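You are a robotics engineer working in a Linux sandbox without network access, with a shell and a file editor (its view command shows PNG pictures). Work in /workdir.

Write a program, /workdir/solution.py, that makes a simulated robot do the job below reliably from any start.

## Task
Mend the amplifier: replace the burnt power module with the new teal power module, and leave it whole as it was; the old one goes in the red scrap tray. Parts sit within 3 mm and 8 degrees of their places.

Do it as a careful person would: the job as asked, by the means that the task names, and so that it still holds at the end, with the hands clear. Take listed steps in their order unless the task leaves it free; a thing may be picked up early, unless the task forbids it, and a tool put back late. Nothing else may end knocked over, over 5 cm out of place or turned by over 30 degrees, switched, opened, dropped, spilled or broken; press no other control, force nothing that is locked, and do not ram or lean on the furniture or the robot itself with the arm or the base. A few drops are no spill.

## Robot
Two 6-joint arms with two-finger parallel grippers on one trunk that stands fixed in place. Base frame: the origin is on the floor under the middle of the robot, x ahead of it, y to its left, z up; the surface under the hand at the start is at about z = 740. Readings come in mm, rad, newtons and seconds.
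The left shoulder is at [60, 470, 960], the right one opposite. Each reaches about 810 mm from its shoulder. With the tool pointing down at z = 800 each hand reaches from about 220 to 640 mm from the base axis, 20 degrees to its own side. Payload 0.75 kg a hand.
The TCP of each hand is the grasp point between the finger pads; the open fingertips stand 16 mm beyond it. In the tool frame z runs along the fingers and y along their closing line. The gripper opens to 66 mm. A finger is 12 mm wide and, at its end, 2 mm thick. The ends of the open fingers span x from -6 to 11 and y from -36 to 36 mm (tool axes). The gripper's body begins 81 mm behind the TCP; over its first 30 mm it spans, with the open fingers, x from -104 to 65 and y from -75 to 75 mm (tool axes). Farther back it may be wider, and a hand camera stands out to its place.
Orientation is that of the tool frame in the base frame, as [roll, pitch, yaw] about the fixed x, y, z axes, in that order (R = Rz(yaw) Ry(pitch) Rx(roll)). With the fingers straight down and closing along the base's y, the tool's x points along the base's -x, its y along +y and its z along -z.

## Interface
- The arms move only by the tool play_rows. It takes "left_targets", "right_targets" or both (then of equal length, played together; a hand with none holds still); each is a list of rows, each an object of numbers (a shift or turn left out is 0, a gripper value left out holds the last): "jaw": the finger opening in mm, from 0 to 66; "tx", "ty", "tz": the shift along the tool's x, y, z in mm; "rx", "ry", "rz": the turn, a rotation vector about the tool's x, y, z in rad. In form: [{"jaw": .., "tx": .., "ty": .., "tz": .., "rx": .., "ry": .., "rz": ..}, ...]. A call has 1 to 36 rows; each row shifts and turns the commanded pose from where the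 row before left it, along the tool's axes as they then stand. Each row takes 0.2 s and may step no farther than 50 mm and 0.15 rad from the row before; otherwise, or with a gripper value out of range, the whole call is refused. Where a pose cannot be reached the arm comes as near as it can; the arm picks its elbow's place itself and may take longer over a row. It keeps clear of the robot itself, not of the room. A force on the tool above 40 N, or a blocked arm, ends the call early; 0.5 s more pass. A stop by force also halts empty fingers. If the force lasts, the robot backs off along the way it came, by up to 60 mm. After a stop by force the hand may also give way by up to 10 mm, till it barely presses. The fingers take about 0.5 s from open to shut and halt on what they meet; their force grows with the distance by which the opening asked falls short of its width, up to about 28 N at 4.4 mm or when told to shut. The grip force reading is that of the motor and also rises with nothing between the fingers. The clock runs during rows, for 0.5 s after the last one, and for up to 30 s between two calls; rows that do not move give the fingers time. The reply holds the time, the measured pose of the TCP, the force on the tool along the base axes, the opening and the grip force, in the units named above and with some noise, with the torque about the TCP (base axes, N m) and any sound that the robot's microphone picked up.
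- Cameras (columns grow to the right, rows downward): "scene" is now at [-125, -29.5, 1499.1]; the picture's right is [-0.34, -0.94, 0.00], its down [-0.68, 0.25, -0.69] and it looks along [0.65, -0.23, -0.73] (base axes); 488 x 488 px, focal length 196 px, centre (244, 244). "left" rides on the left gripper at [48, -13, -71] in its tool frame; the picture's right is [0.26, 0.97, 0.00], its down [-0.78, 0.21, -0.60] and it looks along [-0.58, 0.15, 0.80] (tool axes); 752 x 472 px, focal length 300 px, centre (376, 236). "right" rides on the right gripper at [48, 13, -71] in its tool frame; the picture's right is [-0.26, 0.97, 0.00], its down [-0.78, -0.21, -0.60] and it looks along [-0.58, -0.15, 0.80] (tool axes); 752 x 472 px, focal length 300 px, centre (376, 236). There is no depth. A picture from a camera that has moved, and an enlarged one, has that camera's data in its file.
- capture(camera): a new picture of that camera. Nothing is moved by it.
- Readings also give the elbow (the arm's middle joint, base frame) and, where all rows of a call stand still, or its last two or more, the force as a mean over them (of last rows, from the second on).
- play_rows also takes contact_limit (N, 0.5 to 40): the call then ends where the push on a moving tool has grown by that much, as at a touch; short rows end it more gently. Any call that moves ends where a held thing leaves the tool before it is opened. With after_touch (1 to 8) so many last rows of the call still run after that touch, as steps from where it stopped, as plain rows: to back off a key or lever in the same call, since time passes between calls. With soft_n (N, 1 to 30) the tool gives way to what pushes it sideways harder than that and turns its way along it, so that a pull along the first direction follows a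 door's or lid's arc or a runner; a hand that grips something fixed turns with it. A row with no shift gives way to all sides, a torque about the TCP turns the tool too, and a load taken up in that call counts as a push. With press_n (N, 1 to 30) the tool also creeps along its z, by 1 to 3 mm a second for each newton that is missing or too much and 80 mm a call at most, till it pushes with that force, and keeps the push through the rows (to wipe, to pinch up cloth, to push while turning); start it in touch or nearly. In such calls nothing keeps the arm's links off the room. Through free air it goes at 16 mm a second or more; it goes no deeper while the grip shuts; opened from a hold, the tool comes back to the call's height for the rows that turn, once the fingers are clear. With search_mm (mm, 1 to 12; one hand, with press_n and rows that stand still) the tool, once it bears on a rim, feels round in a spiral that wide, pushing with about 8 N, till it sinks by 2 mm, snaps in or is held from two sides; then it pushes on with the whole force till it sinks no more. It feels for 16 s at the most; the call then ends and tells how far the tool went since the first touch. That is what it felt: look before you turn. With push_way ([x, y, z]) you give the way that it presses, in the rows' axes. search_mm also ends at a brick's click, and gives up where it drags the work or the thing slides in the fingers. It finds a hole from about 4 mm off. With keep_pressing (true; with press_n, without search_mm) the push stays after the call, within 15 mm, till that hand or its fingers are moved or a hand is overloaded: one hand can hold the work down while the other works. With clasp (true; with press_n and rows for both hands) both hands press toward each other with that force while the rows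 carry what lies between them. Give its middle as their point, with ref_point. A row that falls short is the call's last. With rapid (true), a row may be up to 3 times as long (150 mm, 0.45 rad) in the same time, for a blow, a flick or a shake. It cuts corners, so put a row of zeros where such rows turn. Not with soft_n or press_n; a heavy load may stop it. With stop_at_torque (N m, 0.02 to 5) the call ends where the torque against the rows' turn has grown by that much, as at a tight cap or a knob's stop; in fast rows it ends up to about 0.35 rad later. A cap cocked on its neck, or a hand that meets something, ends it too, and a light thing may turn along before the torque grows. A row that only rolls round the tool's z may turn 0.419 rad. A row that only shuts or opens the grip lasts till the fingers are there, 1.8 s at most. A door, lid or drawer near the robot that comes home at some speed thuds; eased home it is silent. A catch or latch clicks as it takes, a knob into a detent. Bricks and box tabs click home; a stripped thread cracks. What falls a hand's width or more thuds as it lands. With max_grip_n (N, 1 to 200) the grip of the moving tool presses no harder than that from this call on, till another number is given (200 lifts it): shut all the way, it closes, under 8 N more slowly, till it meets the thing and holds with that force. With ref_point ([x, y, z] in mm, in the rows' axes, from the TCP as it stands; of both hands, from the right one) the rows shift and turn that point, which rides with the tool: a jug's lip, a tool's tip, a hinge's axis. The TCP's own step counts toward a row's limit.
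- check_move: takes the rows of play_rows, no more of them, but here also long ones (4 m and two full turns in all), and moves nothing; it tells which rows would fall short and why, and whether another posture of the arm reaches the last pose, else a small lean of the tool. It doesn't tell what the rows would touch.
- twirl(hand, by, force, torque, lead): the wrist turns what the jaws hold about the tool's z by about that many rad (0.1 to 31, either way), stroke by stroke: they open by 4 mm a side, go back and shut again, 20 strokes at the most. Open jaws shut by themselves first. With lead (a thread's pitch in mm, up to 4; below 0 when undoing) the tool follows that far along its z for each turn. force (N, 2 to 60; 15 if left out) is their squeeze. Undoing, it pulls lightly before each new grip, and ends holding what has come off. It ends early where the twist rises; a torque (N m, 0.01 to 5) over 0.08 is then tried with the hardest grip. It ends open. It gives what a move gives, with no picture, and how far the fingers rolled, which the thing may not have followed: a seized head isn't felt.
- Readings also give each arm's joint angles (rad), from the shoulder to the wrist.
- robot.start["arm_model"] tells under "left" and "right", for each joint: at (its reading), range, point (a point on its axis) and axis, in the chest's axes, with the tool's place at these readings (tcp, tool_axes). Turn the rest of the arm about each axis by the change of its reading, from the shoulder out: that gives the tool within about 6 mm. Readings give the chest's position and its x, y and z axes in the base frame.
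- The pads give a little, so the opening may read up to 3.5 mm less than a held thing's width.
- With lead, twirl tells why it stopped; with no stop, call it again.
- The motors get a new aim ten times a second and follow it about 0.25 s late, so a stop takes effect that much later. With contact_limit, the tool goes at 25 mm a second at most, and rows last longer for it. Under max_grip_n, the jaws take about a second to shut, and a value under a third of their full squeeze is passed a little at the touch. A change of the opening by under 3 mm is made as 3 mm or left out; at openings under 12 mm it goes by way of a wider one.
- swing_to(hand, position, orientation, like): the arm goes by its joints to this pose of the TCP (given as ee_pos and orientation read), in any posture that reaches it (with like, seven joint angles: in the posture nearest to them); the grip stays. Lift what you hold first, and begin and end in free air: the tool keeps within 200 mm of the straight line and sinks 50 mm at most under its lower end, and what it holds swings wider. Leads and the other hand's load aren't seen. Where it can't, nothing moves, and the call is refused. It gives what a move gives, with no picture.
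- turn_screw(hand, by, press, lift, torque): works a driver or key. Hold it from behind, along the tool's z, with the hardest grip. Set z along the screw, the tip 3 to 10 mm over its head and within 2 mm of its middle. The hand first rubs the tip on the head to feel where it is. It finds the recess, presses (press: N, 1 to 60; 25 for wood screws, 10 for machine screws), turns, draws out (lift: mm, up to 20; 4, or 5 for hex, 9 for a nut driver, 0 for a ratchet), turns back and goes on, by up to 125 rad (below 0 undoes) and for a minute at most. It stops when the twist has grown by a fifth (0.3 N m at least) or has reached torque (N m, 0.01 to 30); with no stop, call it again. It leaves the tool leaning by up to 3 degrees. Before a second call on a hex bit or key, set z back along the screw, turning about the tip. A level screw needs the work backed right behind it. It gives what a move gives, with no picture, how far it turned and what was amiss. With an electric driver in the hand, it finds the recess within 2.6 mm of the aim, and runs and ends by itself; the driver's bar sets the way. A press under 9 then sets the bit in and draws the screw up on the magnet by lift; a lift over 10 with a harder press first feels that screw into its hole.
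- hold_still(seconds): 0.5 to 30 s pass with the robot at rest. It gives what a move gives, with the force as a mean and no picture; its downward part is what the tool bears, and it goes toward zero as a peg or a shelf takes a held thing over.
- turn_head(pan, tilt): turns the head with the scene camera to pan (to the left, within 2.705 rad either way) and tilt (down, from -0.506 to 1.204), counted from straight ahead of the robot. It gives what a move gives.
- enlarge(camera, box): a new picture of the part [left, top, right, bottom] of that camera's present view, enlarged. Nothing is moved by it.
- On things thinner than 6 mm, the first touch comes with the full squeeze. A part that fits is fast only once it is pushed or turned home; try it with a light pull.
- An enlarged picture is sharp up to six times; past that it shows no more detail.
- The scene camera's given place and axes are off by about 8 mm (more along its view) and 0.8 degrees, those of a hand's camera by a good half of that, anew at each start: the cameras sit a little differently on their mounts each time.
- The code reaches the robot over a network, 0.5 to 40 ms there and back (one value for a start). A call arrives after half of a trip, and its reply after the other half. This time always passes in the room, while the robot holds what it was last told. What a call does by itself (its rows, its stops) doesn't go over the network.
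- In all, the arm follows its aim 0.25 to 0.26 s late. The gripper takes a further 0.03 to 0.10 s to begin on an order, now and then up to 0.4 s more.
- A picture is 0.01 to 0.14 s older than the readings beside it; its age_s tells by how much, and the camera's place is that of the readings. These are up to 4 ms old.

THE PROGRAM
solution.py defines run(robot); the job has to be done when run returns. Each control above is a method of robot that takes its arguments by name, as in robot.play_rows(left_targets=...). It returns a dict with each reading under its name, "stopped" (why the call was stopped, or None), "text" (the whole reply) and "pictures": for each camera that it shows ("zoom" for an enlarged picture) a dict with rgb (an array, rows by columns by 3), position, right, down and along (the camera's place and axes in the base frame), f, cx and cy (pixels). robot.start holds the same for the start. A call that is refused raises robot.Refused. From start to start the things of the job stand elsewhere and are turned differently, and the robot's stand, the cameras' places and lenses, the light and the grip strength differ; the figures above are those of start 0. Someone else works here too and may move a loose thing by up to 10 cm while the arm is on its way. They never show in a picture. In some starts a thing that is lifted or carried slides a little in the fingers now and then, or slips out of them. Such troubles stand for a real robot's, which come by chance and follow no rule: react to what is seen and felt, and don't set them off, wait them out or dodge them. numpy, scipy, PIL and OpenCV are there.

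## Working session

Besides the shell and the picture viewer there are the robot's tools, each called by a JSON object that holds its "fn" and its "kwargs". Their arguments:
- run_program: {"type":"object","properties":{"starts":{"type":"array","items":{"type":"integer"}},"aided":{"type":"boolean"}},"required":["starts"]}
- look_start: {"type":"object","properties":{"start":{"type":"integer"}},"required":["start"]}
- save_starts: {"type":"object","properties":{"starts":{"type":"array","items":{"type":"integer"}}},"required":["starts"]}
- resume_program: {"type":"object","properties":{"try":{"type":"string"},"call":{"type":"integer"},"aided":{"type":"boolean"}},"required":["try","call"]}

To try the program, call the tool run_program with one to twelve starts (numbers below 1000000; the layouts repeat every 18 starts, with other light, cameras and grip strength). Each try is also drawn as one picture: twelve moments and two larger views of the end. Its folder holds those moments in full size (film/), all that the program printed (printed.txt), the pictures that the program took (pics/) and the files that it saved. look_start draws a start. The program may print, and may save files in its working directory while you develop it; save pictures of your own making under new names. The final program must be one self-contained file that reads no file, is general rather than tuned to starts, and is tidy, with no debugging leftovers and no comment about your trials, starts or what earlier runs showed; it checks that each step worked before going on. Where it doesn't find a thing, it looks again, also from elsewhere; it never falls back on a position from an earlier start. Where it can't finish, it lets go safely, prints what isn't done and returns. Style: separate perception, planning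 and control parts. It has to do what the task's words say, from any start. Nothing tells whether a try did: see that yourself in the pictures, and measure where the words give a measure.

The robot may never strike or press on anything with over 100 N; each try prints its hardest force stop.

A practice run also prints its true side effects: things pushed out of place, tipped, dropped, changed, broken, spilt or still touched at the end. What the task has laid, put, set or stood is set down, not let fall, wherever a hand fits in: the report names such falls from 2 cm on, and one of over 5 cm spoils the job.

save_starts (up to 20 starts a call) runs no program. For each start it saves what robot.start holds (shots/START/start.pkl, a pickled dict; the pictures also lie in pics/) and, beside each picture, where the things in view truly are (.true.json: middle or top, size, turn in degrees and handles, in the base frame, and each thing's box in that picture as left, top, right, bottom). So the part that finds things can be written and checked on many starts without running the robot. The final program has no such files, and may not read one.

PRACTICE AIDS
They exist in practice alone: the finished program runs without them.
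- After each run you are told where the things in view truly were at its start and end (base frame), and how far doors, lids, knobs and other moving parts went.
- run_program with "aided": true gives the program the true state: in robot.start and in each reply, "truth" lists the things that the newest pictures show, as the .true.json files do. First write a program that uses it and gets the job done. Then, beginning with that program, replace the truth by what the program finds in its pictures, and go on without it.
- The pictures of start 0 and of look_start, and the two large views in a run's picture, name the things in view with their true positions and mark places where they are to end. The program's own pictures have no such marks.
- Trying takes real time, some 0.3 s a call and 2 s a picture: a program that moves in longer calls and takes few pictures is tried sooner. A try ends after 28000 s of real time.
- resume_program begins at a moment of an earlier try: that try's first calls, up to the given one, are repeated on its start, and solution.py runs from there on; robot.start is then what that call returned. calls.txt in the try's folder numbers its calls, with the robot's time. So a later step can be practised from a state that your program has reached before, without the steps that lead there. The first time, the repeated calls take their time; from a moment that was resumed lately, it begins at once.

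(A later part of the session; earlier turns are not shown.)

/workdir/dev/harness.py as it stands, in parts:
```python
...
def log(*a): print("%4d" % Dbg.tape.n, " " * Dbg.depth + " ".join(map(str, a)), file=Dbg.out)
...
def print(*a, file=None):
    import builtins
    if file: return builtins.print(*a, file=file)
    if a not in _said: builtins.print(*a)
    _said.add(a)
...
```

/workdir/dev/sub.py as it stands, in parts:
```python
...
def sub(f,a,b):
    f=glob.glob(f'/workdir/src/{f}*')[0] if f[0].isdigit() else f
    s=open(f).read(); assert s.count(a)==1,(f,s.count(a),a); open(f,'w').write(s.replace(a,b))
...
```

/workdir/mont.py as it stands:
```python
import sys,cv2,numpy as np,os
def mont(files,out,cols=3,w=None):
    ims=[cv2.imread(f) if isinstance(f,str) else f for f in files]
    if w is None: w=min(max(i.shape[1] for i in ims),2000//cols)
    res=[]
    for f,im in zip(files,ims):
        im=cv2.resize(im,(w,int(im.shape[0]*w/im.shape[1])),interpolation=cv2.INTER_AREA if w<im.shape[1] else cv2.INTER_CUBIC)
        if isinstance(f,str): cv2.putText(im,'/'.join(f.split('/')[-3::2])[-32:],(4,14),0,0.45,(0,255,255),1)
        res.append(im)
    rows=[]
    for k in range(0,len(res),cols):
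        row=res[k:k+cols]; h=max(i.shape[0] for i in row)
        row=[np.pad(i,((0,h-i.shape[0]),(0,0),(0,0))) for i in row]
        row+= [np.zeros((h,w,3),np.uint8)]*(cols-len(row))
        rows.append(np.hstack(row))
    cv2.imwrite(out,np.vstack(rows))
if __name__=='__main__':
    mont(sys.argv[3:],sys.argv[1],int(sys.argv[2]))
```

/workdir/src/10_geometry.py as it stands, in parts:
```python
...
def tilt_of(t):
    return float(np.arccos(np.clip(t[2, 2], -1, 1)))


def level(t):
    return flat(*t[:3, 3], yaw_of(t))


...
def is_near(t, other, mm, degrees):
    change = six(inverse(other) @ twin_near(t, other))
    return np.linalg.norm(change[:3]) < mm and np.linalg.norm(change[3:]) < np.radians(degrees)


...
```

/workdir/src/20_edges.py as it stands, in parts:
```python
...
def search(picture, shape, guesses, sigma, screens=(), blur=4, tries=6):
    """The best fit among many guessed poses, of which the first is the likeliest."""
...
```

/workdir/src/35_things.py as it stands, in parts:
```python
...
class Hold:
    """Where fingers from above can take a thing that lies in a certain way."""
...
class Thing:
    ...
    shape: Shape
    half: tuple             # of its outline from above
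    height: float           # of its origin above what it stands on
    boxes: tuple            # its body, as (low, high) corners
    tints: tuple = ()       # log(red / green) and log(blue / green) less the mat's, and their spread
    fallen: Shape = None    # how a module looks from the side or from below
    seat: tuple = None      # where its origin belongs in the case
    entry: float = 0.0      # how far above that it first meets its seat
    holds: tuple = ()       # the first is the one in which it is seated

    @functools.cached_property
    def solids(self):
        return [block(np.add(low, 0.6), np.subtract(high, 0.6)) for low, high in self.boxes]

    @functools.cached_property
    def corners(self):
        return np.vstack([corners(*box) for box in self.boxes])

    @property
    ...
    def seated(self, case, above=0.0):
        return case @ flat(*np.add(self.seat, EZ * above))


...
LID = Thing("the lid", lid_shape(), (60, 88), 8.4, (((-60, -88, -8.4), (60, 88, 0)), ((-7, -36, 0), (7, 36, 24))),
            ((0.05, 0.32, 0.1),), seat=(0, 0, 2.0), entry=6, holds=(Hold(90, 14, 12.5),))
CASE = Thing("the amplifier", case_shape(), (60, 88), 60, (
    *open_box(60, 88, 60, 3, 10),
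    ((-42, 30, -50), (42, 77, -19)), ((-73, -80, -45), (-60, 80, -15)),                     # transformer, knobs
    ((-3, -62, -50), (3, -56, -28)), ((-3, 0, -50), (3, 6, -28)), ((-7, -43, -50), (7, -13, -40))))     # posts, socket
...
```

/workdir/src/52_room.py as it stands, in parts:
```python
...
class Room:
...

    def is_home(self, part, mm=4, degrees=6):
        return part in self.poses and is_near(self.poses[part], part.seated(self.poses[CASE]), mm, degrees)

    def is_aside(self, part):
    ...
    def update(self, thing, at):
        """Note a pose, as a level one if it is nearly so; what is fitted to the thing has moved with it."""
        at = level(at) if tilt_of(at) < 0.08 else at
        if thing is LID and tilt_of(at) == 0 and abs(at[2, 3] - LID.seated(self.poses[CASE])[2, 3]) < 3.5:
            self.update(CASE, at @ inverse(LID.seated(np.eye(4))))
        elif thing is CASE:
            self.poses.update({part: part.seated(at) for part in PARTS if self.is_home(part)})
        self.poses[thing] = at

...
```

```bash
cd /workdir && sed -i "s/force=int(re.search(r'lean (-?\\\\d+)',last).group(1))/force=int((re.search(r'lean (-?\\\\d+)',last) or [0,0])[1])/" dev/t90.py && python3 dev/t90.py
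```

```text
new module 69 nosnap 1
 snapped: pct [[-1.7, -1.3, -0.1, 1.4, 1.5], [-1.5, -1.3, -0.3, 1.1, 1.4], [-0.5, -0.1, 0.4, 1.3, 3.1], [0.0, 0.1, 0.4, 1.8, 3.1]]
 forces Counter({-13: 40, -10: 19, -16: 9})
   034_start111 0 (array([  66.4, -381.2,  -10.6]), (0.9, 'true(494 -440 750 y89 t0)'))
heat sink 71 nosnap 0
 snapped: pct [[-1.2, -0.9, 0.0, 0.7, 0.7], [-0.6, -0.3, 0.2, 1.3, 1.4], [-0.8, -0.6, 0.2, 0.9, 0.9], [0.1, 0.1, 0.2, 0.4, 0.6]]
 forces Counter({-16: 32, -19: 21, -13: 11, -22: 5, -10: 2})
lid 131 nosnap 62
 snapped: pct [[-1.6, -1.4, -0.2, 0.6, 0.6], [-1.9, -1.4, -0.1, 0.7, 1.7], [-3.4, -1.5, -0.2, 0.4, 0.4], [0.0, 0.0, 0.1, 0.3, 0.3]]
 forces Counter({-16: 24, -13: 20, -19: 13, -10: 9, -22: 2, -25: 1})
   046_start182 0 (array([-0.4,  0.4,  0.8]), (0.1, 'true(407 -29 811 y1 t0)'))
   047_start181 -31 None
   047_start181 -31 None
   047_start181 -31 None
   047_start181 -31 None
   047_start181 -31 None
   047_start181 -31 None
   047_start181 -31 None
   047_start181 -31 None
   047_start181 -31 None
   047_start181 -31 None
   047_start182 -31 None
   047_start182 -31 None
   047_start182 0 (array([ 0.9, -0.8,  1.3]), (0.3, 'true(407 -37 810 y2 t0)'))
   047_start182 -31 None
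   047_start182 -31 None
   047_start182 -31 None
   047_start182 -31 None
   047_start182 -31 None
   047_start182 -19 None
   047_start182 -31 None
   047_start183 -31 None
   047_start183 -31 None
   047_start183 -31 None
   047_start183 0 (array([-0.5,  0. ,  1.3]), (0.1, 'true(441 -47 810 y0 t0)'))
   047_start183 -31 None
   047_start183 -31 None
   047_start183 -31 None
   047_start183 -31 None
   047_start183 -31 None
   047_start183 -31 None
   047_start184 -31 None
   047_start184 -31 None
   047_start184 -31 None
   047_start184 -31 None
   047_start184 -31 None
   047_start184 -31 None
   047_start184 -31 None
   047_start184 -31 None
   047_start184 -31 None
   047_start184 -31 None
   047_start186 0 (array([ 0. , -0.3,  1.4]), (0.2, 'true(404 -29 810 y0 t0)'))
   047_start186 -31 None
   047_start186 -31 None
   047_start186 -31 None
   047_start186 -31 None
   047_start186 -31 None
   047_start186 -31 None
   047_start186 -31 None
   047_start186 0 (array([-0.2, -0.7,  1.1]), (0.0, 'true(403 -33 810 y1 t0)'))
   047_start186 -31 None
   047_start189 -31 None
   047_start189 -31 None
   047_start189 -31 None
   047_start189 -31 None
   047_start189 -31 None
   047_start189 -31 None
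   047_start189 -31 None
   047_start189 -31 None
   047_start189 -31 None
   047_start189 -31 None
   050_start189 -31 (array([0.6, 1.1, 0.5]), (1.7, 'true(356 -33 814 y0 t2)'))
```

```bash
cd /workdir && cat > dev/t91.py <<'E'
import glob,re,collections,numpy as np
home=[];away=[];cock=[]
for f in sorted(glob.glob('runs/0[345]*/log.txt')):
    cal=False
    for l in open(f):
        if 'set_aside' in l: cal=True
        m=re.search(r'spot lid \[([-\d. ]+) y([-\d.]+) t([\d.]+)\].*true\((\S+) (\S+) (\S+) y(\S+) t(\d+)',l)
        if m and cal:
            z=float(m[6]); t=float(m[3])
            if int(m[8])==0: (home if z>800 else away).append((t,f[5:-8],l.split()[0]))
            elif z>800: cock.append((t,int(m[8]),z,float(m[1].split()[2])))
for n,v in (('home',home),('away',away)):
    print(n,len(v),np.percentile([x[0] for x in v],[50,90,99,100]),sorted(v)[-4:])
print(sorted(set(cock))[:30])
E
python3 dev/t91.py; sed -n 1,200p src/10_geometry.py | grep -n "def is_near" -A6
```

```text
home 747 [0.1 0.2 0.3 0.4] [(0.3, '050_start184', '48'), (0.4, '036_start119', '33'), (0.4, '037_start136', '29'), (0.4, '040_start142', '29')]
away 343 [0.3 0.5 0.8 0.8] [(0.8, '037_start136', '51'), (0.8, '046_start190', '307'), (0.8, '046_start190', '338'), (0.8, '046_start190', '91')]
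[(1.7, 2, 814.0, 805.3), (1.7, 2, 814.0, 805.4), (1.8, 2, 813.0, 804.9), (1.8, 2, 814.0, 805.2), (1.8, 2, 814.0, 805.7), (1.9, 2, 814.0, 805.2), (2.0, 2, 813.0, 805.0), (2.0, 2, 814.0, 805.4), (3.2, 3, 816.0, 807.8), (3.2, 3, 816.0, 807.9), (3.2, 3, 816.0, 808.1), (3.3, 3, 816.0, 807.5), (3.3, 3, 816.0, 808.0), (3.4, 3, 816.0, 807.8), (3.5, 3, 816.0, 807.6)]
76:def is_near(t, other, mm, degrees):
77-    change = six(inverse(other) @ twin_near(t, other))
78-    return np.linalg.norm(change[:3]) < mm and np.linalg.norm(change[3:]) < np.radians(degrees)
79-
80-
81-def raised(t, by):
82-    return shifted(t, EZ * by)
```

```bash
cd /workdir && cat dev/sub.py && cat > tmp/ed.py <<'E'
from sub import *
sub('35','''    holds: tuple = ()       # the first is the one in which it is seated
''','''    holds: tuple = ()       # the first is the one in which it is seated
    askew: float = 0.08     # a tilt that is more than an error of measurement
''')
sub('35',"entry=6, holds=(Hold(90, 14, 12.5),))","entry=6, holds=(Hold(90, 14, 12.5),), askew=0.02)")
sub('52','''    def is_home(self, part, mm=4, degrees=6):
        return part in self.poses and is_near(self.poses[part], part.seated(self.poses[CASE]), mm, degrees)
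''','''    def is_home(self, part, mm=4):
        at = self.poses.get(part)
        return at is not None and tilt_of(at) < part.askew and is_near(at, part.seated(self.poses[CASE]), mm, 6)
''')
sub('52',"at = level(at) if tilt_of(at) < 0.08 else at","at = level(at) if tilt_of(at) < thing.askew else at")
E
PYTHONPATH=$PYTHONPATH:dev:. python3 tmp/ed.py; grep -n "is_home" src/*.py | cut -c1-150; grep -n "DROP" runs/050_start184/log.txt
```

```text
import glob
def sub(f,a,b):
    f=glob.glob(f'/workdir/src/{f}*')[0] if f[0].isdigit() else f
    s=open(f).read(); assert s.count(a)==1,(f,s.count(a),a); open(f,'w').write(s.replace(a,b))
def cut(f,a,b,new):
    f=glob.glob(f'/workdir/src/{f}*')[0] if f[0].isdigit() else f
    s=open(f).read(); i=s.index(a); j=s.index(b,i+1) if b else len(s); open(f,'w').write(s[:i]+new+s[j:])
src/52_room.py:49:    def is_home(self, part, mm=4):
src/52_room.py:72:            self.poses.update({part: part.seated(at) for part in PARTS if self.is_home(part)})
src/80_job.py:97:        if room.is_home(OLD):
src/80_job.py:100:        if not room.is_home(OLD):
src/80_job.py:119:            if room.is_home(part, 0.7 * part.entry):
src/80_job.py:126:        if room.is_home(part):      # it has dropped into its seat
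src/80_job.py:177:        if thing in PARTS and thing is not LID and room.is_home(thing):
src/80_job.py:233:        hand, plugged = self.right, self.room.is_home(part)
44:  36     DROP the lid out [395.3 -26.8 817.0 y0.8 t0.3]
120: 103     DROP the heat sink out [396.3 -54.5 787.0 y0.7 t0.0]
239: 209     DROP the burnt module out [412.7 -41.4 795.3 y0.2 t4.4]
365: 309      DROP the new module in [400.0 -51.9 792.1 y1.2 t0.2]
```

```bash
cd /workdir && awk '$1>=330' runs/050_start184/log.txt | grep -v "glide\|settle\|lean\|jaws\|CANNOT" | sed -E 's/ +/ /g' | cut -c1-150 | head -90
```

```text
 330 spot new module None (0.38, 83) 4 true(413 -57 765 y0 t58)
 330 spot new module AGREED [412.3 -52.8 771.4 y1.0 t59.1] [('[411.5 -52.5 769.8 y3.3 t64.5]', 1.11)]
 330 look_round new module
 330 pick new module
 331 grasp[-22.9 2.1 -6.7 y-120.0 t90.0] w13 o21 False
 331 close_on new module grasp[-22.9 2.1 -6.7 y-120.0 t90.0] w13 o21 False
 335 spot new module None (0.55, 189) 1 true(413 -57 765 y0 t58)
 335 !! confirm Trouble('the new module is no longer seen where it was')
 335 recover
 335 end_brace
 338 fit new module
 338 gauge_case new module
 338 observe amplifier
 341 spot amplifier [396.4 -24.5 800.0 y0.8 t0.2] (0.94, 313) 1 true(400 -29 770 y0 t0)
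 341 observe new module
 344 spot new module [411.9 -52.9 767.5 y-3.1 t68.4] (0.86, 197) 2 true(413 -57 765 y0 t58)
 347 spot new module [409.7 -50.3 773.6 y20.3 t64.3] (0.83, 182) 2 true(413 -57 765 y0 t58)
 350 spot new module [412.6 -53.0 772.5 y0.8 t58.1] (0.92, 164) 1 true(413 -57 765 y0 t58)
 350 look_round new module
 350 pick new module
 350 !! choose_grasp Trouble('the fingers cannot get at the new module')
 350 drag T[403.8 -53.2 801.9 y90.0 t0.0]
 365 recover
 365 end_brace
 368 fit new module
 368 gauge_case new module
 368 observe amplifier
 371 spot amplifier [396.3 -24.2 800.3 y0.9 t0.2] (0.95, 306) 1 true(400 -29 770 y0 t0)
 371 observe new module
 374 spot new module None (0.57, 178) 2 true(433 -54 766 y11 t90)
 377 spot new module None (0.51, 109) 3 true(433 -54 766 y11 t90)
 380 spot new module None (0.57, 84) 3 true(433 -54 766 y11 t90)
 380 spot new module AGREED T[434.0 -48.3 767.4 y11.5 t87.8] [('[434.3 -47.9 768.4 y12.7 t88.5]', 1.04)]
 380 look_round new module
 380 pick new module
 381 grasp[-22.7 -2.8 -6.7 y-90.0 t90.0] w13 o21 False
 381 close_on new module grasp[-22.7 -2.8 -6.7 y-90.0 t90.0] w13 o21 False
 384 spot new module [434.5 -48.6 767.2 y11.4 t89.8] (0.84, 175) 1 true(433 -54 766 y11 t90)
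 392 spot new module T[435.0 -49.2 766.3 y11.1 t89.9] (0.74, 106) 1 true(433 -54 766 y11 t90)
 401 lift T[429.6 -54.3 789.4 y-77.5 t1.9]
 403 grip -0.6 0.8 0.3 0.4 -0.5 -3.1 load [436.4 -52.0 835.0 y9.9 t89.0] true(435 -58 833 y11 t90)
 403 park
 407 grip 4.0 -0.0 0.2 -0.2 -0.6 -3.2 load [561.8 -498.9 779.9 y89.8 t89.9] true(566 -515 777 y89 t91)
 407 lower_onto [560.0 -498.2 756.0 y90.0 t90.0]
 412 let_go
 413 back_off
 415 fit new module
 415 gauge_case new module
 415 observe amplifier
 418 spot amplifier [396.5 -24.8 800.5 y0.9 t0.3] (0.92, 212) 1 true(400 -29 770 y0 t0)
 418 observe new module
 421 spot new module None (0.68, 192) 2 true(567 -515 756 y89 t90)
 424 spot new module [562.1 -498.1 759.3 y89.8 t89.4] (0.81, 194) 2 true(567 -515 756 y89 t90)
 427 spot new module [563.6 -502.7 751.4 y89.7 t85.9] (0.82, 135) 4 true(567 -515 756 y89 t90)
 427 spot new module AGREED [562.1 -498.1 759.3 y89.7 t89.4] [('[562.4 -498.4 760.5 y88.6 t87.8]', 1.04)]
 427 look_round new module
 427 pick new module
 428 grasp[-5.1 0.0 1.6 y0.0 t45.0] w44 o58 False
 428 close_on new module grasp[-5.1 0.0 1.6 y0.0 t45.0] w44 o58 False
 431 spot new module [561.0 -499.6 757.8 y89.7 t88.8] (0.75, 148) 1 true(567 -515 756 y89 t90)
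 438 spot new module None (0.6, 151) 1 true(567 -515 756 y89 t90)
 438 !! confirm Trouble('the new module is no longer seen where it was')
 438 recover
 438 end_brace
 441 fit new module
 441 gauge_case new module
 441 observe amplifier
 444 spot amplifier [396.4 -24.7 800.0 y0.9 t0.1] (0.95, 312) 1 true(400 -29 770 y0 t0)
 444 observe new module
 447 spot new module [563.4 -498.3 758.6 y90.9 t88.1] (0.7, 192) 2 true(567 -515 756 y89 t90)
 450 spot new module [561.9 -497.9 759.4 y89.2 t89.3] (0.77, 219) 3 true(567 -515 756 y89 t90)
 453 spot new module [562.3 -499.4 758.5 y89.3 t89.0] (0.77, 148) 3 true(567 -515 756 y89 t90)
 453 spot new module AGREED [561.9 -498.0 759.4 y89.2 t89.4] [('[562.2 -498.6 760.3 y88.2 t89.2]', 1.08)]
 453 look_round new module
 453 pick new module
 454 grasp[-4.4 0.0 2.3 y0.0 t45.0] w44 o58 False
 454 close_on new module grasp[-4.4 0.0 2.3 y0.0 t45.0] w44 o58 False
 457 spot new module None (0.64, 148) 1 true(567 -515 756 y89 t90)
 457 !! confirm Trouble('the new module is no longer seen where it was')
 457 recover
 457 end_brace
 460 fit new module
 460 gauge_case new module
 460 observe amplifier
 463 spot amplifier [396.7 -24.4 800.2 y0.8 t0.2] (0.94, 309) 1 true(400 -29 770 y0 t0)
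 463 observe new module
 466 spot new module [562.0 -497.9 759.3 y89.2 t89.4] (0.78, 219) 3 true(567 -515 756 y89 t90)
 469 spot new module [563.3 -501.6 753.5 y89.4 t87.0] (0.76, 164) 3 true(567 -515 756 y89 t90)
 472 spot new module T[562.6 -496.6 757.5 y90.5 t90.0] (0.9, 221) 1 true(567 -515 756 y89 t90)
 472 look_round new module
```

```bash
cd /workdir && ls runs/050_start184/pics | grep -E "^(4[3-9]|5)" | head -40; awk '$1>=472' runs/050_start184/log.txt | grep "!!\|grasp\[\|spot new\|cannot" | sed -E 's/ +/ /g' | cut -c1-150 | head -50; cat dev/replay.py
```

```text
436_zoom.json
436_zoom.png
447_zoom.json
447_zoom.png
448_zoom.json
448_zoom.png
451_zoom.json
451_zoom.png
463_right.json
463_right.png
466_right.json
466_right.png
469_right.json
469_right.png
472_right.json
472_right.png
477_zoom.json
477_zoom.png
484_zoom.json
484_zoom.png
490_right.json
490_right.png
493_right.json
493_right.png
497_right.json
497_right.png
500_right.json
500_right.png
505_zoom.json
505_zoom.png
511_right.json
511_right.png
514_right.json
514_right.png
517_right.json
517_right.png
520_right.json
520_right.png
524_zoom.json
524_zoom.png
 472 spot new module T[562.6 -496.6 757.5 y90.5 t90.0] (0.9, 221) 1 true(567 -515 756 y89 t90)
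 473 grasp[-5.1 0.0 1.6 y0.0 t45.0] w44 o58 False
 473 close_on new module grasp[-5.1 0.0 1.6 y0.0 t45.0] w44 o58 False
 476 spot new module None (0.64, 148) 1 true(567 -515 756 y89 t90)
 476 !! confirm Trouble('the new module is no longer seen where it was')
 485 spot new module [561.6 -497.9 759.5 y89.9 t89.2] (0.81, 219) 2 true(567 -515 756 y89 t90)
 488 spot new module [563.0 -500.6 756.2 y89.3 t88.1] (0.79, 164) 3 true(567 -515 756 y89 t90)
 491 spot new module [563.0 -496.3 757.2 y87.8 t89.6] (0.86, 221) 3 true(567 -515 756 y89 t90)
 491 spot new module CANNOT LIE -9.9244577678611
 491 spot new module CANNOT LIE -9.67334615961147
 491 spot new module CANNOT LIE -9.401774457722468
 491 spot new module CANNOT LIE -9.316414901964208
 491 spot new module CANNOT LIE -9.93714145794388
 491 spot new module CANNOT LIE -8.929028350665021
 491 spot new module CANNOT LIE -9.81676841152796
 491 spot new module CANNOT LIE -9.911590036556731
 491 spot new module CANNOT LIE -9.880789797251737
 491 spot new module CANNOT LIE -9.964281043199435
 491 spot new module CANNOT LIE -9.938187736073814
 491 spot new module CANNOT LIE -9.508802600024922
 491 spot new module CANNOT LIE -9.766286755941337
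 491 spot new module CANNOT LIE -9.767715045299383
 491 spot new module CANNOT LIE -9.822026108980594
 491 spot new module CANNOT LIE -9.135027173357912
 491 spot new module CANNOT LIE -9.49795739114802
 491 spot new module CANNOT LIE -9.905486270402548
 491 spot new module CANNOT LIE -9.299236170454265
 491 spot new module CANNOT LIE -9.820809538284607
 491 spot new module CANNOT LIE -9.576578173633834
 491 spot new module CANNOT LIE -9.291581365045147
 491 spot new module CANNOT LIE -9.96212262686879
 491 spot new module CANNOT LIE -9.788217316787268
 491 spot new module CANNOT LIE -9.945473143224035
 491 spot new module CANNOT LIE -9.78781972296531
 491 spot new module CANNOT LIE -9.96476926099308
 491 spot new module CANNOT LIE -9.720077920846506
 491 spot new module CANNOT LIE -9.69962915643248
 491 spot new module CANNOT LIE -9.89443718271707
 491 spot new module CANNOT LIE -9.47088918716588
 491 spot new module CANNOT LIE -9.915044167420888
 491 spot new module CANNOT LIE -9.454507691252616
 491 spot new module CANNOT LIE -9.344041711225941
 491 spot new module CANNOT LIE -8.399269728719219
 491 spot new module CANNOT LIE -9.91052812167834
 491 spot new module CANNOT LIE -9.971835496296649
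 491 spot new module CANNOT LIE -9.992985914123778
 491 spot new module CANNOT LIE -9.83788366857766
 491 spot new module CANNOT LIE -8.582623604959224
 491 spot new module CANNOT LIE -9.916053253189375
 491 spot new module CANNOT LIE -9.39895077102858
"""replay a try offline with the present sources: replay(run, upto) -> namespace"""
import glob,sys,io
def replay(name,upto=10**9,hook=None,out='/workdir/tmp/replay.txt',own=False):
    src=open(f'/workdir/runs/{name}/solution.py').read() if own else ''.join(open(f).read()+'\n\n' for f in sorted(glob.glob('/workdir/src/*.py')))+open('/workdir/dev/harness.py').read()
    import types; m=types.ModuleType('sol'); sys.modules['sol']=m; g=m.__dict__; exec(compile(src,'sol','exec'),g)
    g['Dbg'].hook=hook
    class Stop:
        Refused=type('Refused',(Exception,),{})
        def __bool__(s): return False
        def __getattr__(s,n): raise SystemExit('stop')
    try: g['run'](Stop(),f'/workdir/runs/{name}',upto,out)
    except SystemExit as e: print('replay:',e)
    return m
```

```bash
cd /workdir && cat src/40_view.py src/42_tumbled.py
```

```text
# ---------------------------------------------------------------------------
# Perception: finding things
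# ---------------------------------------------------------------------------

CELL = 2.5                  # of top views
PAPER = (0.2, 0.12, 0.11)   # its tint
SURE, CERTAIN = 0.7, 0.88   # shares of a model's edges that are seen
SKIN = skin_shape()
BENCH = ((200, -630), (660, 170))   # where things may lie
REACH = 140                         # how far round a guessed place a thing is looked for


def tints(rgb):
    log = np.log(rgb + 8.0)
    return log[..., [0, 2]] - log[..., 1:2]


def likeness(thing, colours):
    """From 0 to 1, how well these tints suit the thing; if it has none of its own, any but the mat's do."""
    likes = [np.exp(-0.5 * (np.linalg.norm(colours - tint[:2], axis=-1) / tint[2]) ** 4) for tint in thing.tints]
    return np.max(likes, 0) if likes else np.linalg.norm(colours, axis=-1) > 0.15


def mat_tint(picture):
    """The commonest tint of a picture's lighter parts; greenish ones count for more."""
    green = picture.plain[..., 1]
    values = tints(picture.plain)[green > 0.6 * np.percentile(green, 80)]
    counts, reds, blues = np.histogram2d(*values.T, bins=60, range=[(-0.7, 0.5), (-0.9, 0.3)])
    counts = cv2.GaussianBlur(counts, (0, 0), 1) * np.exp(-4 * (reds[1:, None] + blues[1:]))
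    red, blue = np.unravel_index(counts.argmax(), counts.shape)
    return np.median(values[np.abs(values - (reds[red], blues[blue])).max(1) < 0.07], 0)


@functools.lru_cache(maxsize=None)
def outline_kernel(half_x, half_y, yaw):
    """Rewards the inside of a turned rectangle and punishes a band round it."""
    reach = int((np.hypot(half_x, half_y) + 12) / CELL)
    x, y = np.mgrid[-reach:reach + 1, -reach:reach + 1] * CELL
    out = np.maximum(abs(x * np.cos(yaw) + y * np.sin(yaw)) - half_x, abs(y * np.cos(yaw) - x * np.sin(yaw)) - half_y)
    inside, band = out < 0, (out > 1) & (out < 10)
    return (inside / inside.sum() - band / band.sum()).astype(np.float32)


class View:
    """A picture, its camera's pose in the room, the mat's tint in it, and what hides parts of it."""

    def __init__(self, picture, place, mat, screens=()):
        self.picture, self.place, self.mat, self.screens = picture, place, mat, list(screens)

    def hide(self, poses, but=None):
        """Let the things in these poses hide what is behind them."""
        self.screens += [(thing.solids, inverse(self.place) @ at) for thing, at in poses.items() if thing is not but]

    def locate(self, thing, guess, slack, trust=None):
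        """Fit a thing near a guessed pose in the room, which may be off by `slack`."""
        prior = inverse(self.place) @ guess
        pixels = self.picture.f * slack[0] / max(np.linalg.norm(prior[:3, 3]), 50)
        blur = int(np.clip(round(pixels / 4), 2, 6))
        trust = 2 * slack if trust is None else trust
        shape = thing.shape_from(inverse(prior)[:3, 3])
        fit = search(self.picture, shape, prior @ scatter(slack, 2500), trust, self.screens, blur)
        fit.pose = self.place @ fit.seen
        if thing.is_module and not self.has_colour(thing, fit.seen):
            fit.share = 0.0
        in_view = fit.count / max(1, len(shape.visible(fit.seen)))
        fit.sure = fit.share > SURE and in_view > 0.2
        fit.clear = fit.sure and in_view > 0.45
        fit.certain = fit.clear and fit.share > CERTAIN
        fit.rank = fit.share + fit.sure + fit.clear * (1.2 if shape is thing.fallen else 1)
        return fit

    def has_colour(self, module, seen):
        """Tells the modules apart: the burnt one is brown all over, the new one nowhere."""
        pixels = self.picture.project(carry(seen, SKIN.visible(seen, self.screens)[:, 0]))
        colours = tints(sample(self.picture.plain, pixels)) - self.mat
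        return 2 * np.sum((colours[:, 0] - colours[:, 1] > 0.17) == (module is OLD)) > len(pixels)

    def tints(self, rgb):
        """Less the mat's; glare counts as white."""
        return np.where((rgb[..., :1] > 245) & (rgb[..., 1:2] > 200), PALE[:2], tints(rgb) - self.mat)

    def top_view(self, height, area):
        """A grid over an area of a level plane: its points, their tints, and which of them are in view."""
        (x0, y0), (x1, y1) = area
        x, y = np.mgrid[x0:x1:CELL, y0:y1:CELL]
        points = np.stack([x, y, np.full_like(x, height)], -1)
        local = carry(inverse(self.place), points)
        pixels = self.picture.project(local)
        seen = self.picture.inside(pixels, 1) & (local[..., 2] > 10)
        for solids, at in self.screens:
            for solid in solids:
                seen &= ~solid.hides(inverse(at)[:3, 3], carry(inverse(at), local))
        return points, self.tints(sample(cv2.GaussianBlur(self.picture.plain, (0, 0), 0.8), pixels)), seen

    def candidates(self, thing, height, area, count):
        """Level poses at which the colours match the thing's outline, the likeliest first."""
        border = np.hypot(*thing.half) + 10
        points, colours, seen = self.top_view(height, (np.subtract(area[0], border), np.add(area[1], border)))
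        like = np.where(seen, likeness(thing, colours), 0.3).astype(np.float32)
        yaws = np.radians(np.arange(-90, 90, 7.5))
        scores = np.array([cv2.filter2D(like, -1, outline_kernel(*thing.half, yaw)) for yaw in yaws])
        best = scores.max(0) * np.all((points[..., :2] > area[0]) & (points[..., :2] < area[1]), -1)
        for _ in range(count):
            cell = np.unravel_index(best.argmax(), best.shape)
            if best[cell] < 0.25:
                return
            yield flat(*points[cell], yaws[scores[(slice(None), *cell)].argmax()])
            best[np.linalg.norm(points - points[cell], axis=-1) < 1.5 * min(thing.half)] = 0

    def sightings(self, thing, area):
        """Fits of the upright thing wherever in this area the colours suggest it, the best first."""
        fits = []
        for height in thing.levels:
            for guess in self.candidates(thing, height, area, 5):
                fit = self.locate(thing, guess, spread((5, 5, 4), (1.5, 1.5, 5)), spread((15, 15, 12), (3, 3, 15)))
                if abs(fit.pose[2, 3] - height) < 0.08 * np.linalg.norm(fit.seen[:3, 3]) + 10:
                    fit.level = height
                    fits.append(fit)
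                    if fit.certain:
                        break
        return sorted(fits, key=lambda fit: -fit.rank)

    def places(self, thing):
        """Rough places of the thing anywhere on the bench, with the height taken as known; the likeliest first."""
        eye = self.place[:3, 3]
        for fit in self.sightings(thing, BENCH):
            ray = fit.pose[:3, 3] - eye
            yield flat(*(eye + ray * (fit.level - eye[2]) / ray[2]), wrap(yaw_of(fit.pose), np.pi))

    def best_fit(self, thing, guess, reach=REACH, slack=None):
        """A sure fit of the thing at the guessed pose, else round it; None if there is none."""
        if slack is None:
            slack = spread(3, (1.5, 1.5, 3)) if thing.seat else spread((3, 3, 0.7), (0.25, 0.25, 3))
        fits = [self.locate(thing, guess, slack, 3 * slack)]
        if reach and not fits[0].certain:
            fits += self.sightings(thing, (guess[:2, 3] - reach, guess[:2, 3] + reach))
        return max((fit for fit in fits if fit.sure), key=lambda fit: fit.rank, default=None)

    def spot(self, thing, guess, reach=REACH, slack=None):
        """The pose of that fit, the same way round as the guess."""
        fit = self.best_fit(thing, guess, reach, slack)
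        return fit and twin_near(fit.pose, guess)

    def bare_mat(self):
        """A grid over the bench: where it shows bare mat, and where the dark grey robot or its load is in the way."""
        points, colours, seen = self.top_view(TABLE, BENCH)
        colours = cv2.medianBlur(colours.astype(np.float32), 3)
        bare = seen & (np.linalg.norm(colours, axis=-1) < 0.13)
        light = sample(self.picture.plain[..., 1], self.picture.project(carry(inverse(self.place), points)))
        robot = (np.linalg.norm(colours - PALE[:2], axis=-1) < 0.12) & (light < 0.65 * np.median(light[bare]))
        robot = cv2.morphologyEx((robot | ~seen).astype(np.uint8), cv2.MORPH_OPEN, np.ones((3, 3)))
        return points, bare, cv2.dilate(robot, np.ones((9, 9))) > 0

    def backdrop(self, area):
        """The two ends of the foot of a large pale thing that stands behind the work, if there is one."""
        points, colours, seen = self.top_view(TABLE, area)
        pale = seen & (np.linalg.norm(colours - PAPER[:2], axis=-1) < PAPER[2])
        _, labels, stats, _ = cv2.connectedComponentsWithStats(pale.astype(np.uint8))
        far = [k for k in np.unique(labels[-12:]) if k and stats[k, cv2.CC_STAT_WIDTH] * CELL > 120]
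        if not far:
            return None
        cells = points[np.isin(labels, far)][:, :2]
        hull = ConvexHull(cells)
        ends = cells[hull.simplices[hull.equations[:, 0] < -0.8]]
        lengths = np.linalg.norm(ends[:, 0] - ends[:, 1], axis=1)
        if not len(ends) or lengths.max() < 60:
            return None
        first, last = sorted(ends[lengths.argmax()], key=lambda end: end[1])
        along = unit(last - first)
        front = cells[(cells - first) @ (along[1], -along[0]) < 25]
        return first + along * ((front - first) @ along).min(), first + along * ((front - first) @ along).max()


def is_plain(fit, guess):
    """Whether one view is enough: the fit is clear, and two of certain, level and as expected."""
    return fit.clear and sum(map(int, (fit.certain, tilt_of(fit.pose) < 0.08, is_near(fit.pose, guess, 15, 10)))) >= 2
# ---------------------------------------------------------------------------
# Perception: finding a part that has tumbled
# ---------------------------------------------------------------------------

TURNS = Rotation.random(200, random_state=0)
SIDES = -TURNS.as_matrix()[:, 2]    # the side that each of these turns shows to a camera
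FAR = 2000.0
# Rounds of the search: the pictures' blur, the size of a step in mm, and how many poses are kept
STAGES = ((6, 4, 900), (6, 3, 600), (4, 3, 400), (4, 2, 300), (3, 2, 200), (3, 1.5, 150),
          (2, 1, 100), (2, 1, 80), (1.5, 0.7, 60), (1.5, 0.5, 50))


@functools.lru_cache(maxsize=None)
def aspects(thing):
    """For each side of a thing: points on the edges that it shows, with their directions, and points on its faces."""
    inner = np.random.default_rng(0).uniform(thing.corners.min(0), thing.corners.max(0), (500, 3))
    inner = inner[np.any([solid.hides(FAR * EZ, inner) & solid.hides(-FAR * EZ, inner) for solid in thing.solids], 0)][:24]
    edges, faces = [], []
    for side, seen in zip(SIDES, many_poses(170 * EZ, TURNS)):
        rows, eye = thing.shape_from(side).visible(seen), 300 * side
        edges.append(rows[np.linspace(0, len(rows) - 1, 64).astype(int), :2])
        faces.append(eye + (inner - eye) * np.min([solid.entry(eye, inner) for solid in thing.solids], 0)[:, None])
    return np.array(edges, np.float32), np.array(faces, np.float32)


class Clues:
    """What a view tells of any pose of a part: do edges run as its own would, and has its top the right colour?"""

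    def __init__(self, view, thing, backdrops):
        self.view, self.thing, self.maps = view, thing, {}
        behind = self.depths([([block(*box)], inverse(view.place) @ at) for at, box in backdrops])
        self.depth = np.minimum(self.depths(view.screens), behind)
        self.like = np.where(behind < FAR, -0.1, likeness(thing, view.tints(view.picture.plain)) - 0.4).astype(np.float32)
        down, right = np.gradient(view.picture.blurred(0.8), axis=(0, 1))
        self.grain = self.capped(np.dstack([(right ** 2 - down ** 2).mean(-1), (2 * right * down).mean(-1)]), 0.0025)

    @staticmethod
    def capped(field, knee):
        return field / (np.linalg.norm(field, axis=-1, keepdims=True) + knee)

    def depths(self, screens):
        """For each pixel, how far off the nearest of these screens is."""
        picture = self.view.picture
        ends = FAR * picture.rays(np.dstack(np.meshgrid(*(np.arange(1.5, size, 3) for size in picture.size))))
        share = np.ones(ends.shape[:2], np.float32)
        for solids, at in screens:
            for solid in solids:
                share = np.minimum(share, solid.entry(inverse(at)[:3, 3], carry(inverse(at), ends)))
        return cv2.resize(FAR * share.astype(np.float32), picture.size.tolist(), interpolation=cv2.INTER_NEAREST)

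    def read(self, points, blur):
        """Likeness and grain (the edges' direction, as a doubled angle) at these points; less where few are in view."""
        if blur not in self.maps:
            grain = self.capped(cv2.GaussianBlur(self.grain, (0, 0), blur), 0.3 / blur)
            self.maps[blur] = np.dstack([self.depth, cv2.GaussianBlur(self.like, (0, 0), blur / 2), grain])
        pixels = self.view.picture.project(points)
        values = sample(self.maps[blur], pixels)
        shown = self.view.picture.inside(pixels) & (points[..., 2] > 15) & (points[..., 2] < values[..., 0] + 3)
        return np.moveaxis(values[..., 1:], -1, 0) * shown / (0.3 + 0.7 * shown.mean(1, keepdims=True))

    def scores(self, poses, blur, edges=True):
        seen = (inverse(self.view.place) @ poses).astype(np.float32)
        turn, shift = np.swapaxes(seen[:, :3, :3], 1, 2), seen[:, None, :3, 3]
        outlines, faces = aspects(self.thing)
        score = 0.8 * self.read(faces[(poses[:, 2, :3] @ SIDES.T).argmax(1)] @ turn + shift, blur)[0].mean(1)
        if edges:
            rows = outlines[((turn @ seen[:, :3, 3:])[..., 0] @ SIDES.T).argmin(1)]
            points, along = rows[:, :, 0] @ turn + shift, rows[:, :, 1] @ turn
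            x, y = np.moveaxis(unit(along[..., :2] * points[..., 2:] - points[..., :2] * along[..., 2:]), -1, 0)
            _, straight, slanting = self.read(points, blur)
            score += np.mean(straight * (y * y - x * x) - slanting * 2 * x * y, 1)
        return score


def heights(thing, poses):
    """How far above the table the thing's lowest corner is in each of these poses."""
    return (poses[:, 2, :3] @ thing.corners.T).min(1) + poses[:, 2, 3] - TABLE


def random_lies(thing, middle, count):
    """Poses round a place: on any face, level or leaning, on the table or above it."""
    draw = np.random.default_rng(0)
    faces = np.radians([(0, 0, 0), (0, 90, 0), (90, 0, 0), (180, 0, 0)])[:1 if thing is LID else 4]
    lean = draw.normal(size=(count, 3)) * (0.4, 0.4, 0) * (draw.random((count, 1)) < 0.7)
    yaw = np.outer(draw.uniform(0, 2 * np.pi, count), EZ)
    lean, yaw, face = map(Rotation.from_rotvec, (lean, yaw, draw.choice(faces, count)))
    poses = many_poses(middle + draw.uniform(-REACH, REACH, (count, 3)), lean * yaw * face)
    poses[:, 2, 3] += np.maximum(draw.uniform(-50, 65, count), 0) - heights(thing, poses)
    return poses


def tumbled_poses(thing, views, middle, backdrops):
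    """Poses round a place that suit all the views, with their scores, the best first.
    The best of many random poses climb towards better ones."""
    clues = [Clues(view, thing, backdrops) for view in views]

    def scores(poses, blur, edges=True):
        parts = np.array_split(poses, len(poses) // 2000 + 1)
        seen = np.concatenate([np.mean([clue.scores(part, blur, edges) for clue in clues], 0) for part in parts])
        return seen + 0.03 * np.minimum(heights(thing, poses) + 2, 0)

    poses = random_lies(thing, middle, 300000)
    for edges, keep in ((False, 10000), (True, 1800)):
        poses = poses[np.argsort(-scores(poses, 6, edges))[:keep]]
    pivot, size = pose(thing.corners.mean(0)), np.hypot(*thing.half)
    for seed, (blur, step, keep) in enumerate(STAGES):
        moves = pivot @ scatter(spread(0.8 * step, np.degrees(step / size)), 20000 // len(poses), seed) @ inverse(pivot)
        merits = scores((poses[:, None] @ moves).reshape(-1, 4, 4), blur).reshape(len(poses), -1)
        order = np.argsort(-merits.max(1))
        poses, merits = (poses @ moves[merits.argmax(1)])[order], merits.max(1)[order]
        cells = np.c_[(poses @ pivot)[:, :3, 3], size * poses[:, :3, 2], size * np.abs(poses[:, :3, 1])] // 10
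        distinct = np.sort(np.unique(cells, axis=0, return_index=True)[1])[:keep]
        poses, merits = poses[distinct], merits[distinct]
    return list(zip(poses, merits))


def confirmed_pose(thing, views, scored):
    """Of the best few of these poses, the one that the views bear out best, closely fitted; None if they bear out none."""
    best, most = None, 0
    for at, score in scored[:10]:
        fits = [view.locate(thing, at, spread(2, 2)) for view in views]
        fits = [fit for fit in fits if fit.sure and is_near(fit.pose, at, 6, 10)]
        support = score + 0.1 * sum(fit.share for fit in fits)
        if any(fit.clear for fit in fits) and score > scored[0][1] - 0.15 and support > most:
            best, most = max(fits, key=Fit.merit).pose, support
    return best
```

```bash
cd /workdir && cat dev/dl.py | head -40; ls dev
```

```text
import glob,pickle,sys,os
sys.path.insert(0,'/workdir')
from mont import mont
for _f in sorted(glob.glob('/workdir/src/*.py')): exec(compile(open(_f).read(),_f,'exec'))
np.set_printoptions(precision=2,suppress=True,linewidth=200)
def load(f):
    d=pickle.load(open(f,'rb')); p=Picture(d); p.d=d; p.name=f; return p
def draw(p,items,k=1,gamma=1):
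    im=(255*(p.rgb[:,:,::-1]/255.)**gamma).astype('u1'); im=cv2.resize(im,None,fx=k,fy=k,interpolation=cv2.INTER_CUBIC)
    for n,it in enumerate(items):
        shape,seen=it[:2]; rows=shape.visible(seen,it[2] if len(it)>2 else ())
        for u in p.project(carry(seen,rows[:,0])):
            if abs(u).max()<1e4: cv2.circle(im,(int((u[0]*k-.5)*16),int((u[1]*k-.5)*16)),12,[(0,0,255),(255,0,255),(0,255,255),(255,128,0)][n%4],-1,cv2.LINE_AA,4)
    return im
def rect(p,seen,z,x0,x1,y0,y1,res,gamma=1,grid=10,axes=(0,1,2)):
    xs=np.arange(x0,x1,res)+res/2; ys=np.arange(y0,y1,res)+res/2
    X,Y=np.meshgrid(xs,ys,indexing='ij'); P=np.zeros(X.shape+(3,)); P[...,axes[0]]=X; P[...,axes[1]]=Y; P[...,axes[2]]=z
    im=sample(p.plain,p.project(carry(seen,P)))[:,:,::-1]; im=(255*(im/255.)**gamma).astype('u1').copy()
    if grid:
        for x in range(int(np.ceil(x0/grid))*grid,int(x1),grid):
            v=int((x-x0)/res); cv2.line(im,(0,v),(12,v),(0,0,255),1); cv2.putText(im,str(x),(14,v+4),0,.4,(0,0,255),1)
            for y in range(int(np.ceil(y0/grid))*grid,int(y1),grid): cv2.circle(im,(int((y-y0)/res),v),1,(0,0,255),-1)
        for y in range(int(np.ceil(y0/grid))*grid,int(y1),grid):
            u=int((y-y0)/res); cv2.line(im,(u,0),(u,12),(0,0,255),1); cv2.putText(im,str(y),(u-10,24),0,.4,(0,0,255),1)
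    return im
def dsix(T): s=six(T); s[3:]=np.degrees(s[3:]); return s
def read_pose(r,h='right'):
    T=np.eye(4); T[:3,:3]=Rotation.from_euler('xyz',r[h+'_orientation']).as_matrix(); T[:3,3]=r[h+'_ee_pos']; return T

CAM0=np.eye(4); CAM0[:3,:3]=Rotation.from_matrix(np.array([[-0.256,0.967,0],[-0.776,-0.2055,-0.597],[-0.577,-0.153,0.802]]).T).as_matrix(); CAM0[:3,3]=[48,12.8,-70.9]
def fit_params(build,q0,obs,fixed=(),iters=4,reach=3,verbose=True,sigma=None,per_pic=False):
    """obs: list of [pictures, seen, screens, (prior)]"""
    q=dict(q0); names=[k for k in q if k not in fixed]; sigma=spread(20,5) if sigma is None else sigma
    for it in range(iters):
        cache={}
        def get(p):
            key=id(p) if per_pic else 0
            if key not in cache:
                a=(p,) if per_pic else ()
                shape=build(*a,**q); cache[key]=shape,np.stack([(build(*a,**{**q,k:q[k]+1e-5}).data[:,0]-shape.data[:,0])/1e-5 for k in names],-1),{r.tobytes():i for i,r in enumerate(shape.data)}
L.sh
S.py
S.sh
__pycache__
a1.py
a2.py
collect.py
dl.py
e1.py
e10.py
e11.py
e2.py
e3.py
e4.py
e5.py
e6.py
e7.py
e8.py
e9.py
fing.py
harness.py
ortho.py
rec.py
replay.py
sets.py
sub.py
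t1.py
t10.py
t11.py
t12.py
t13.py
t14.py
t15.py
t16.py
t17.py
t18.py
t19.py
t2.py
t20.py
t21.py
t22.py
t23.py
t24.py
t3.py
t30.py
t31.py
t32.py
t33.py
t34.py
t35.py
t36.py
t37.py
t38.py
t39.py
t4.py
t40.py
t41.py
t42.py
t43.py
t44.py
t45.py
t46.py
t47.py
t48.py
t49.py
t5.py
t50.py
t51.py
t52.py
t53.py
t54.py
t55.py
t56.py
t57.py
t58.py
t59.py
t6.py
t60.py
t61.py
t62.py
t63.py
t64.py
t65.py
t7.py
t70.py
t71.py
t72.py
t73.py
t74.py
t75.py
t76.py
t77.py
t78.py
t79.py
t8.py
t80.py
t9.py
t90.py
t91.py
tp.py
tum.py
tum2.py
vs.py
x1.py
x10.py
x2.py
x3.py
x4.py
x5.py
x6.py
x7.py
x9.py
xl.py
```

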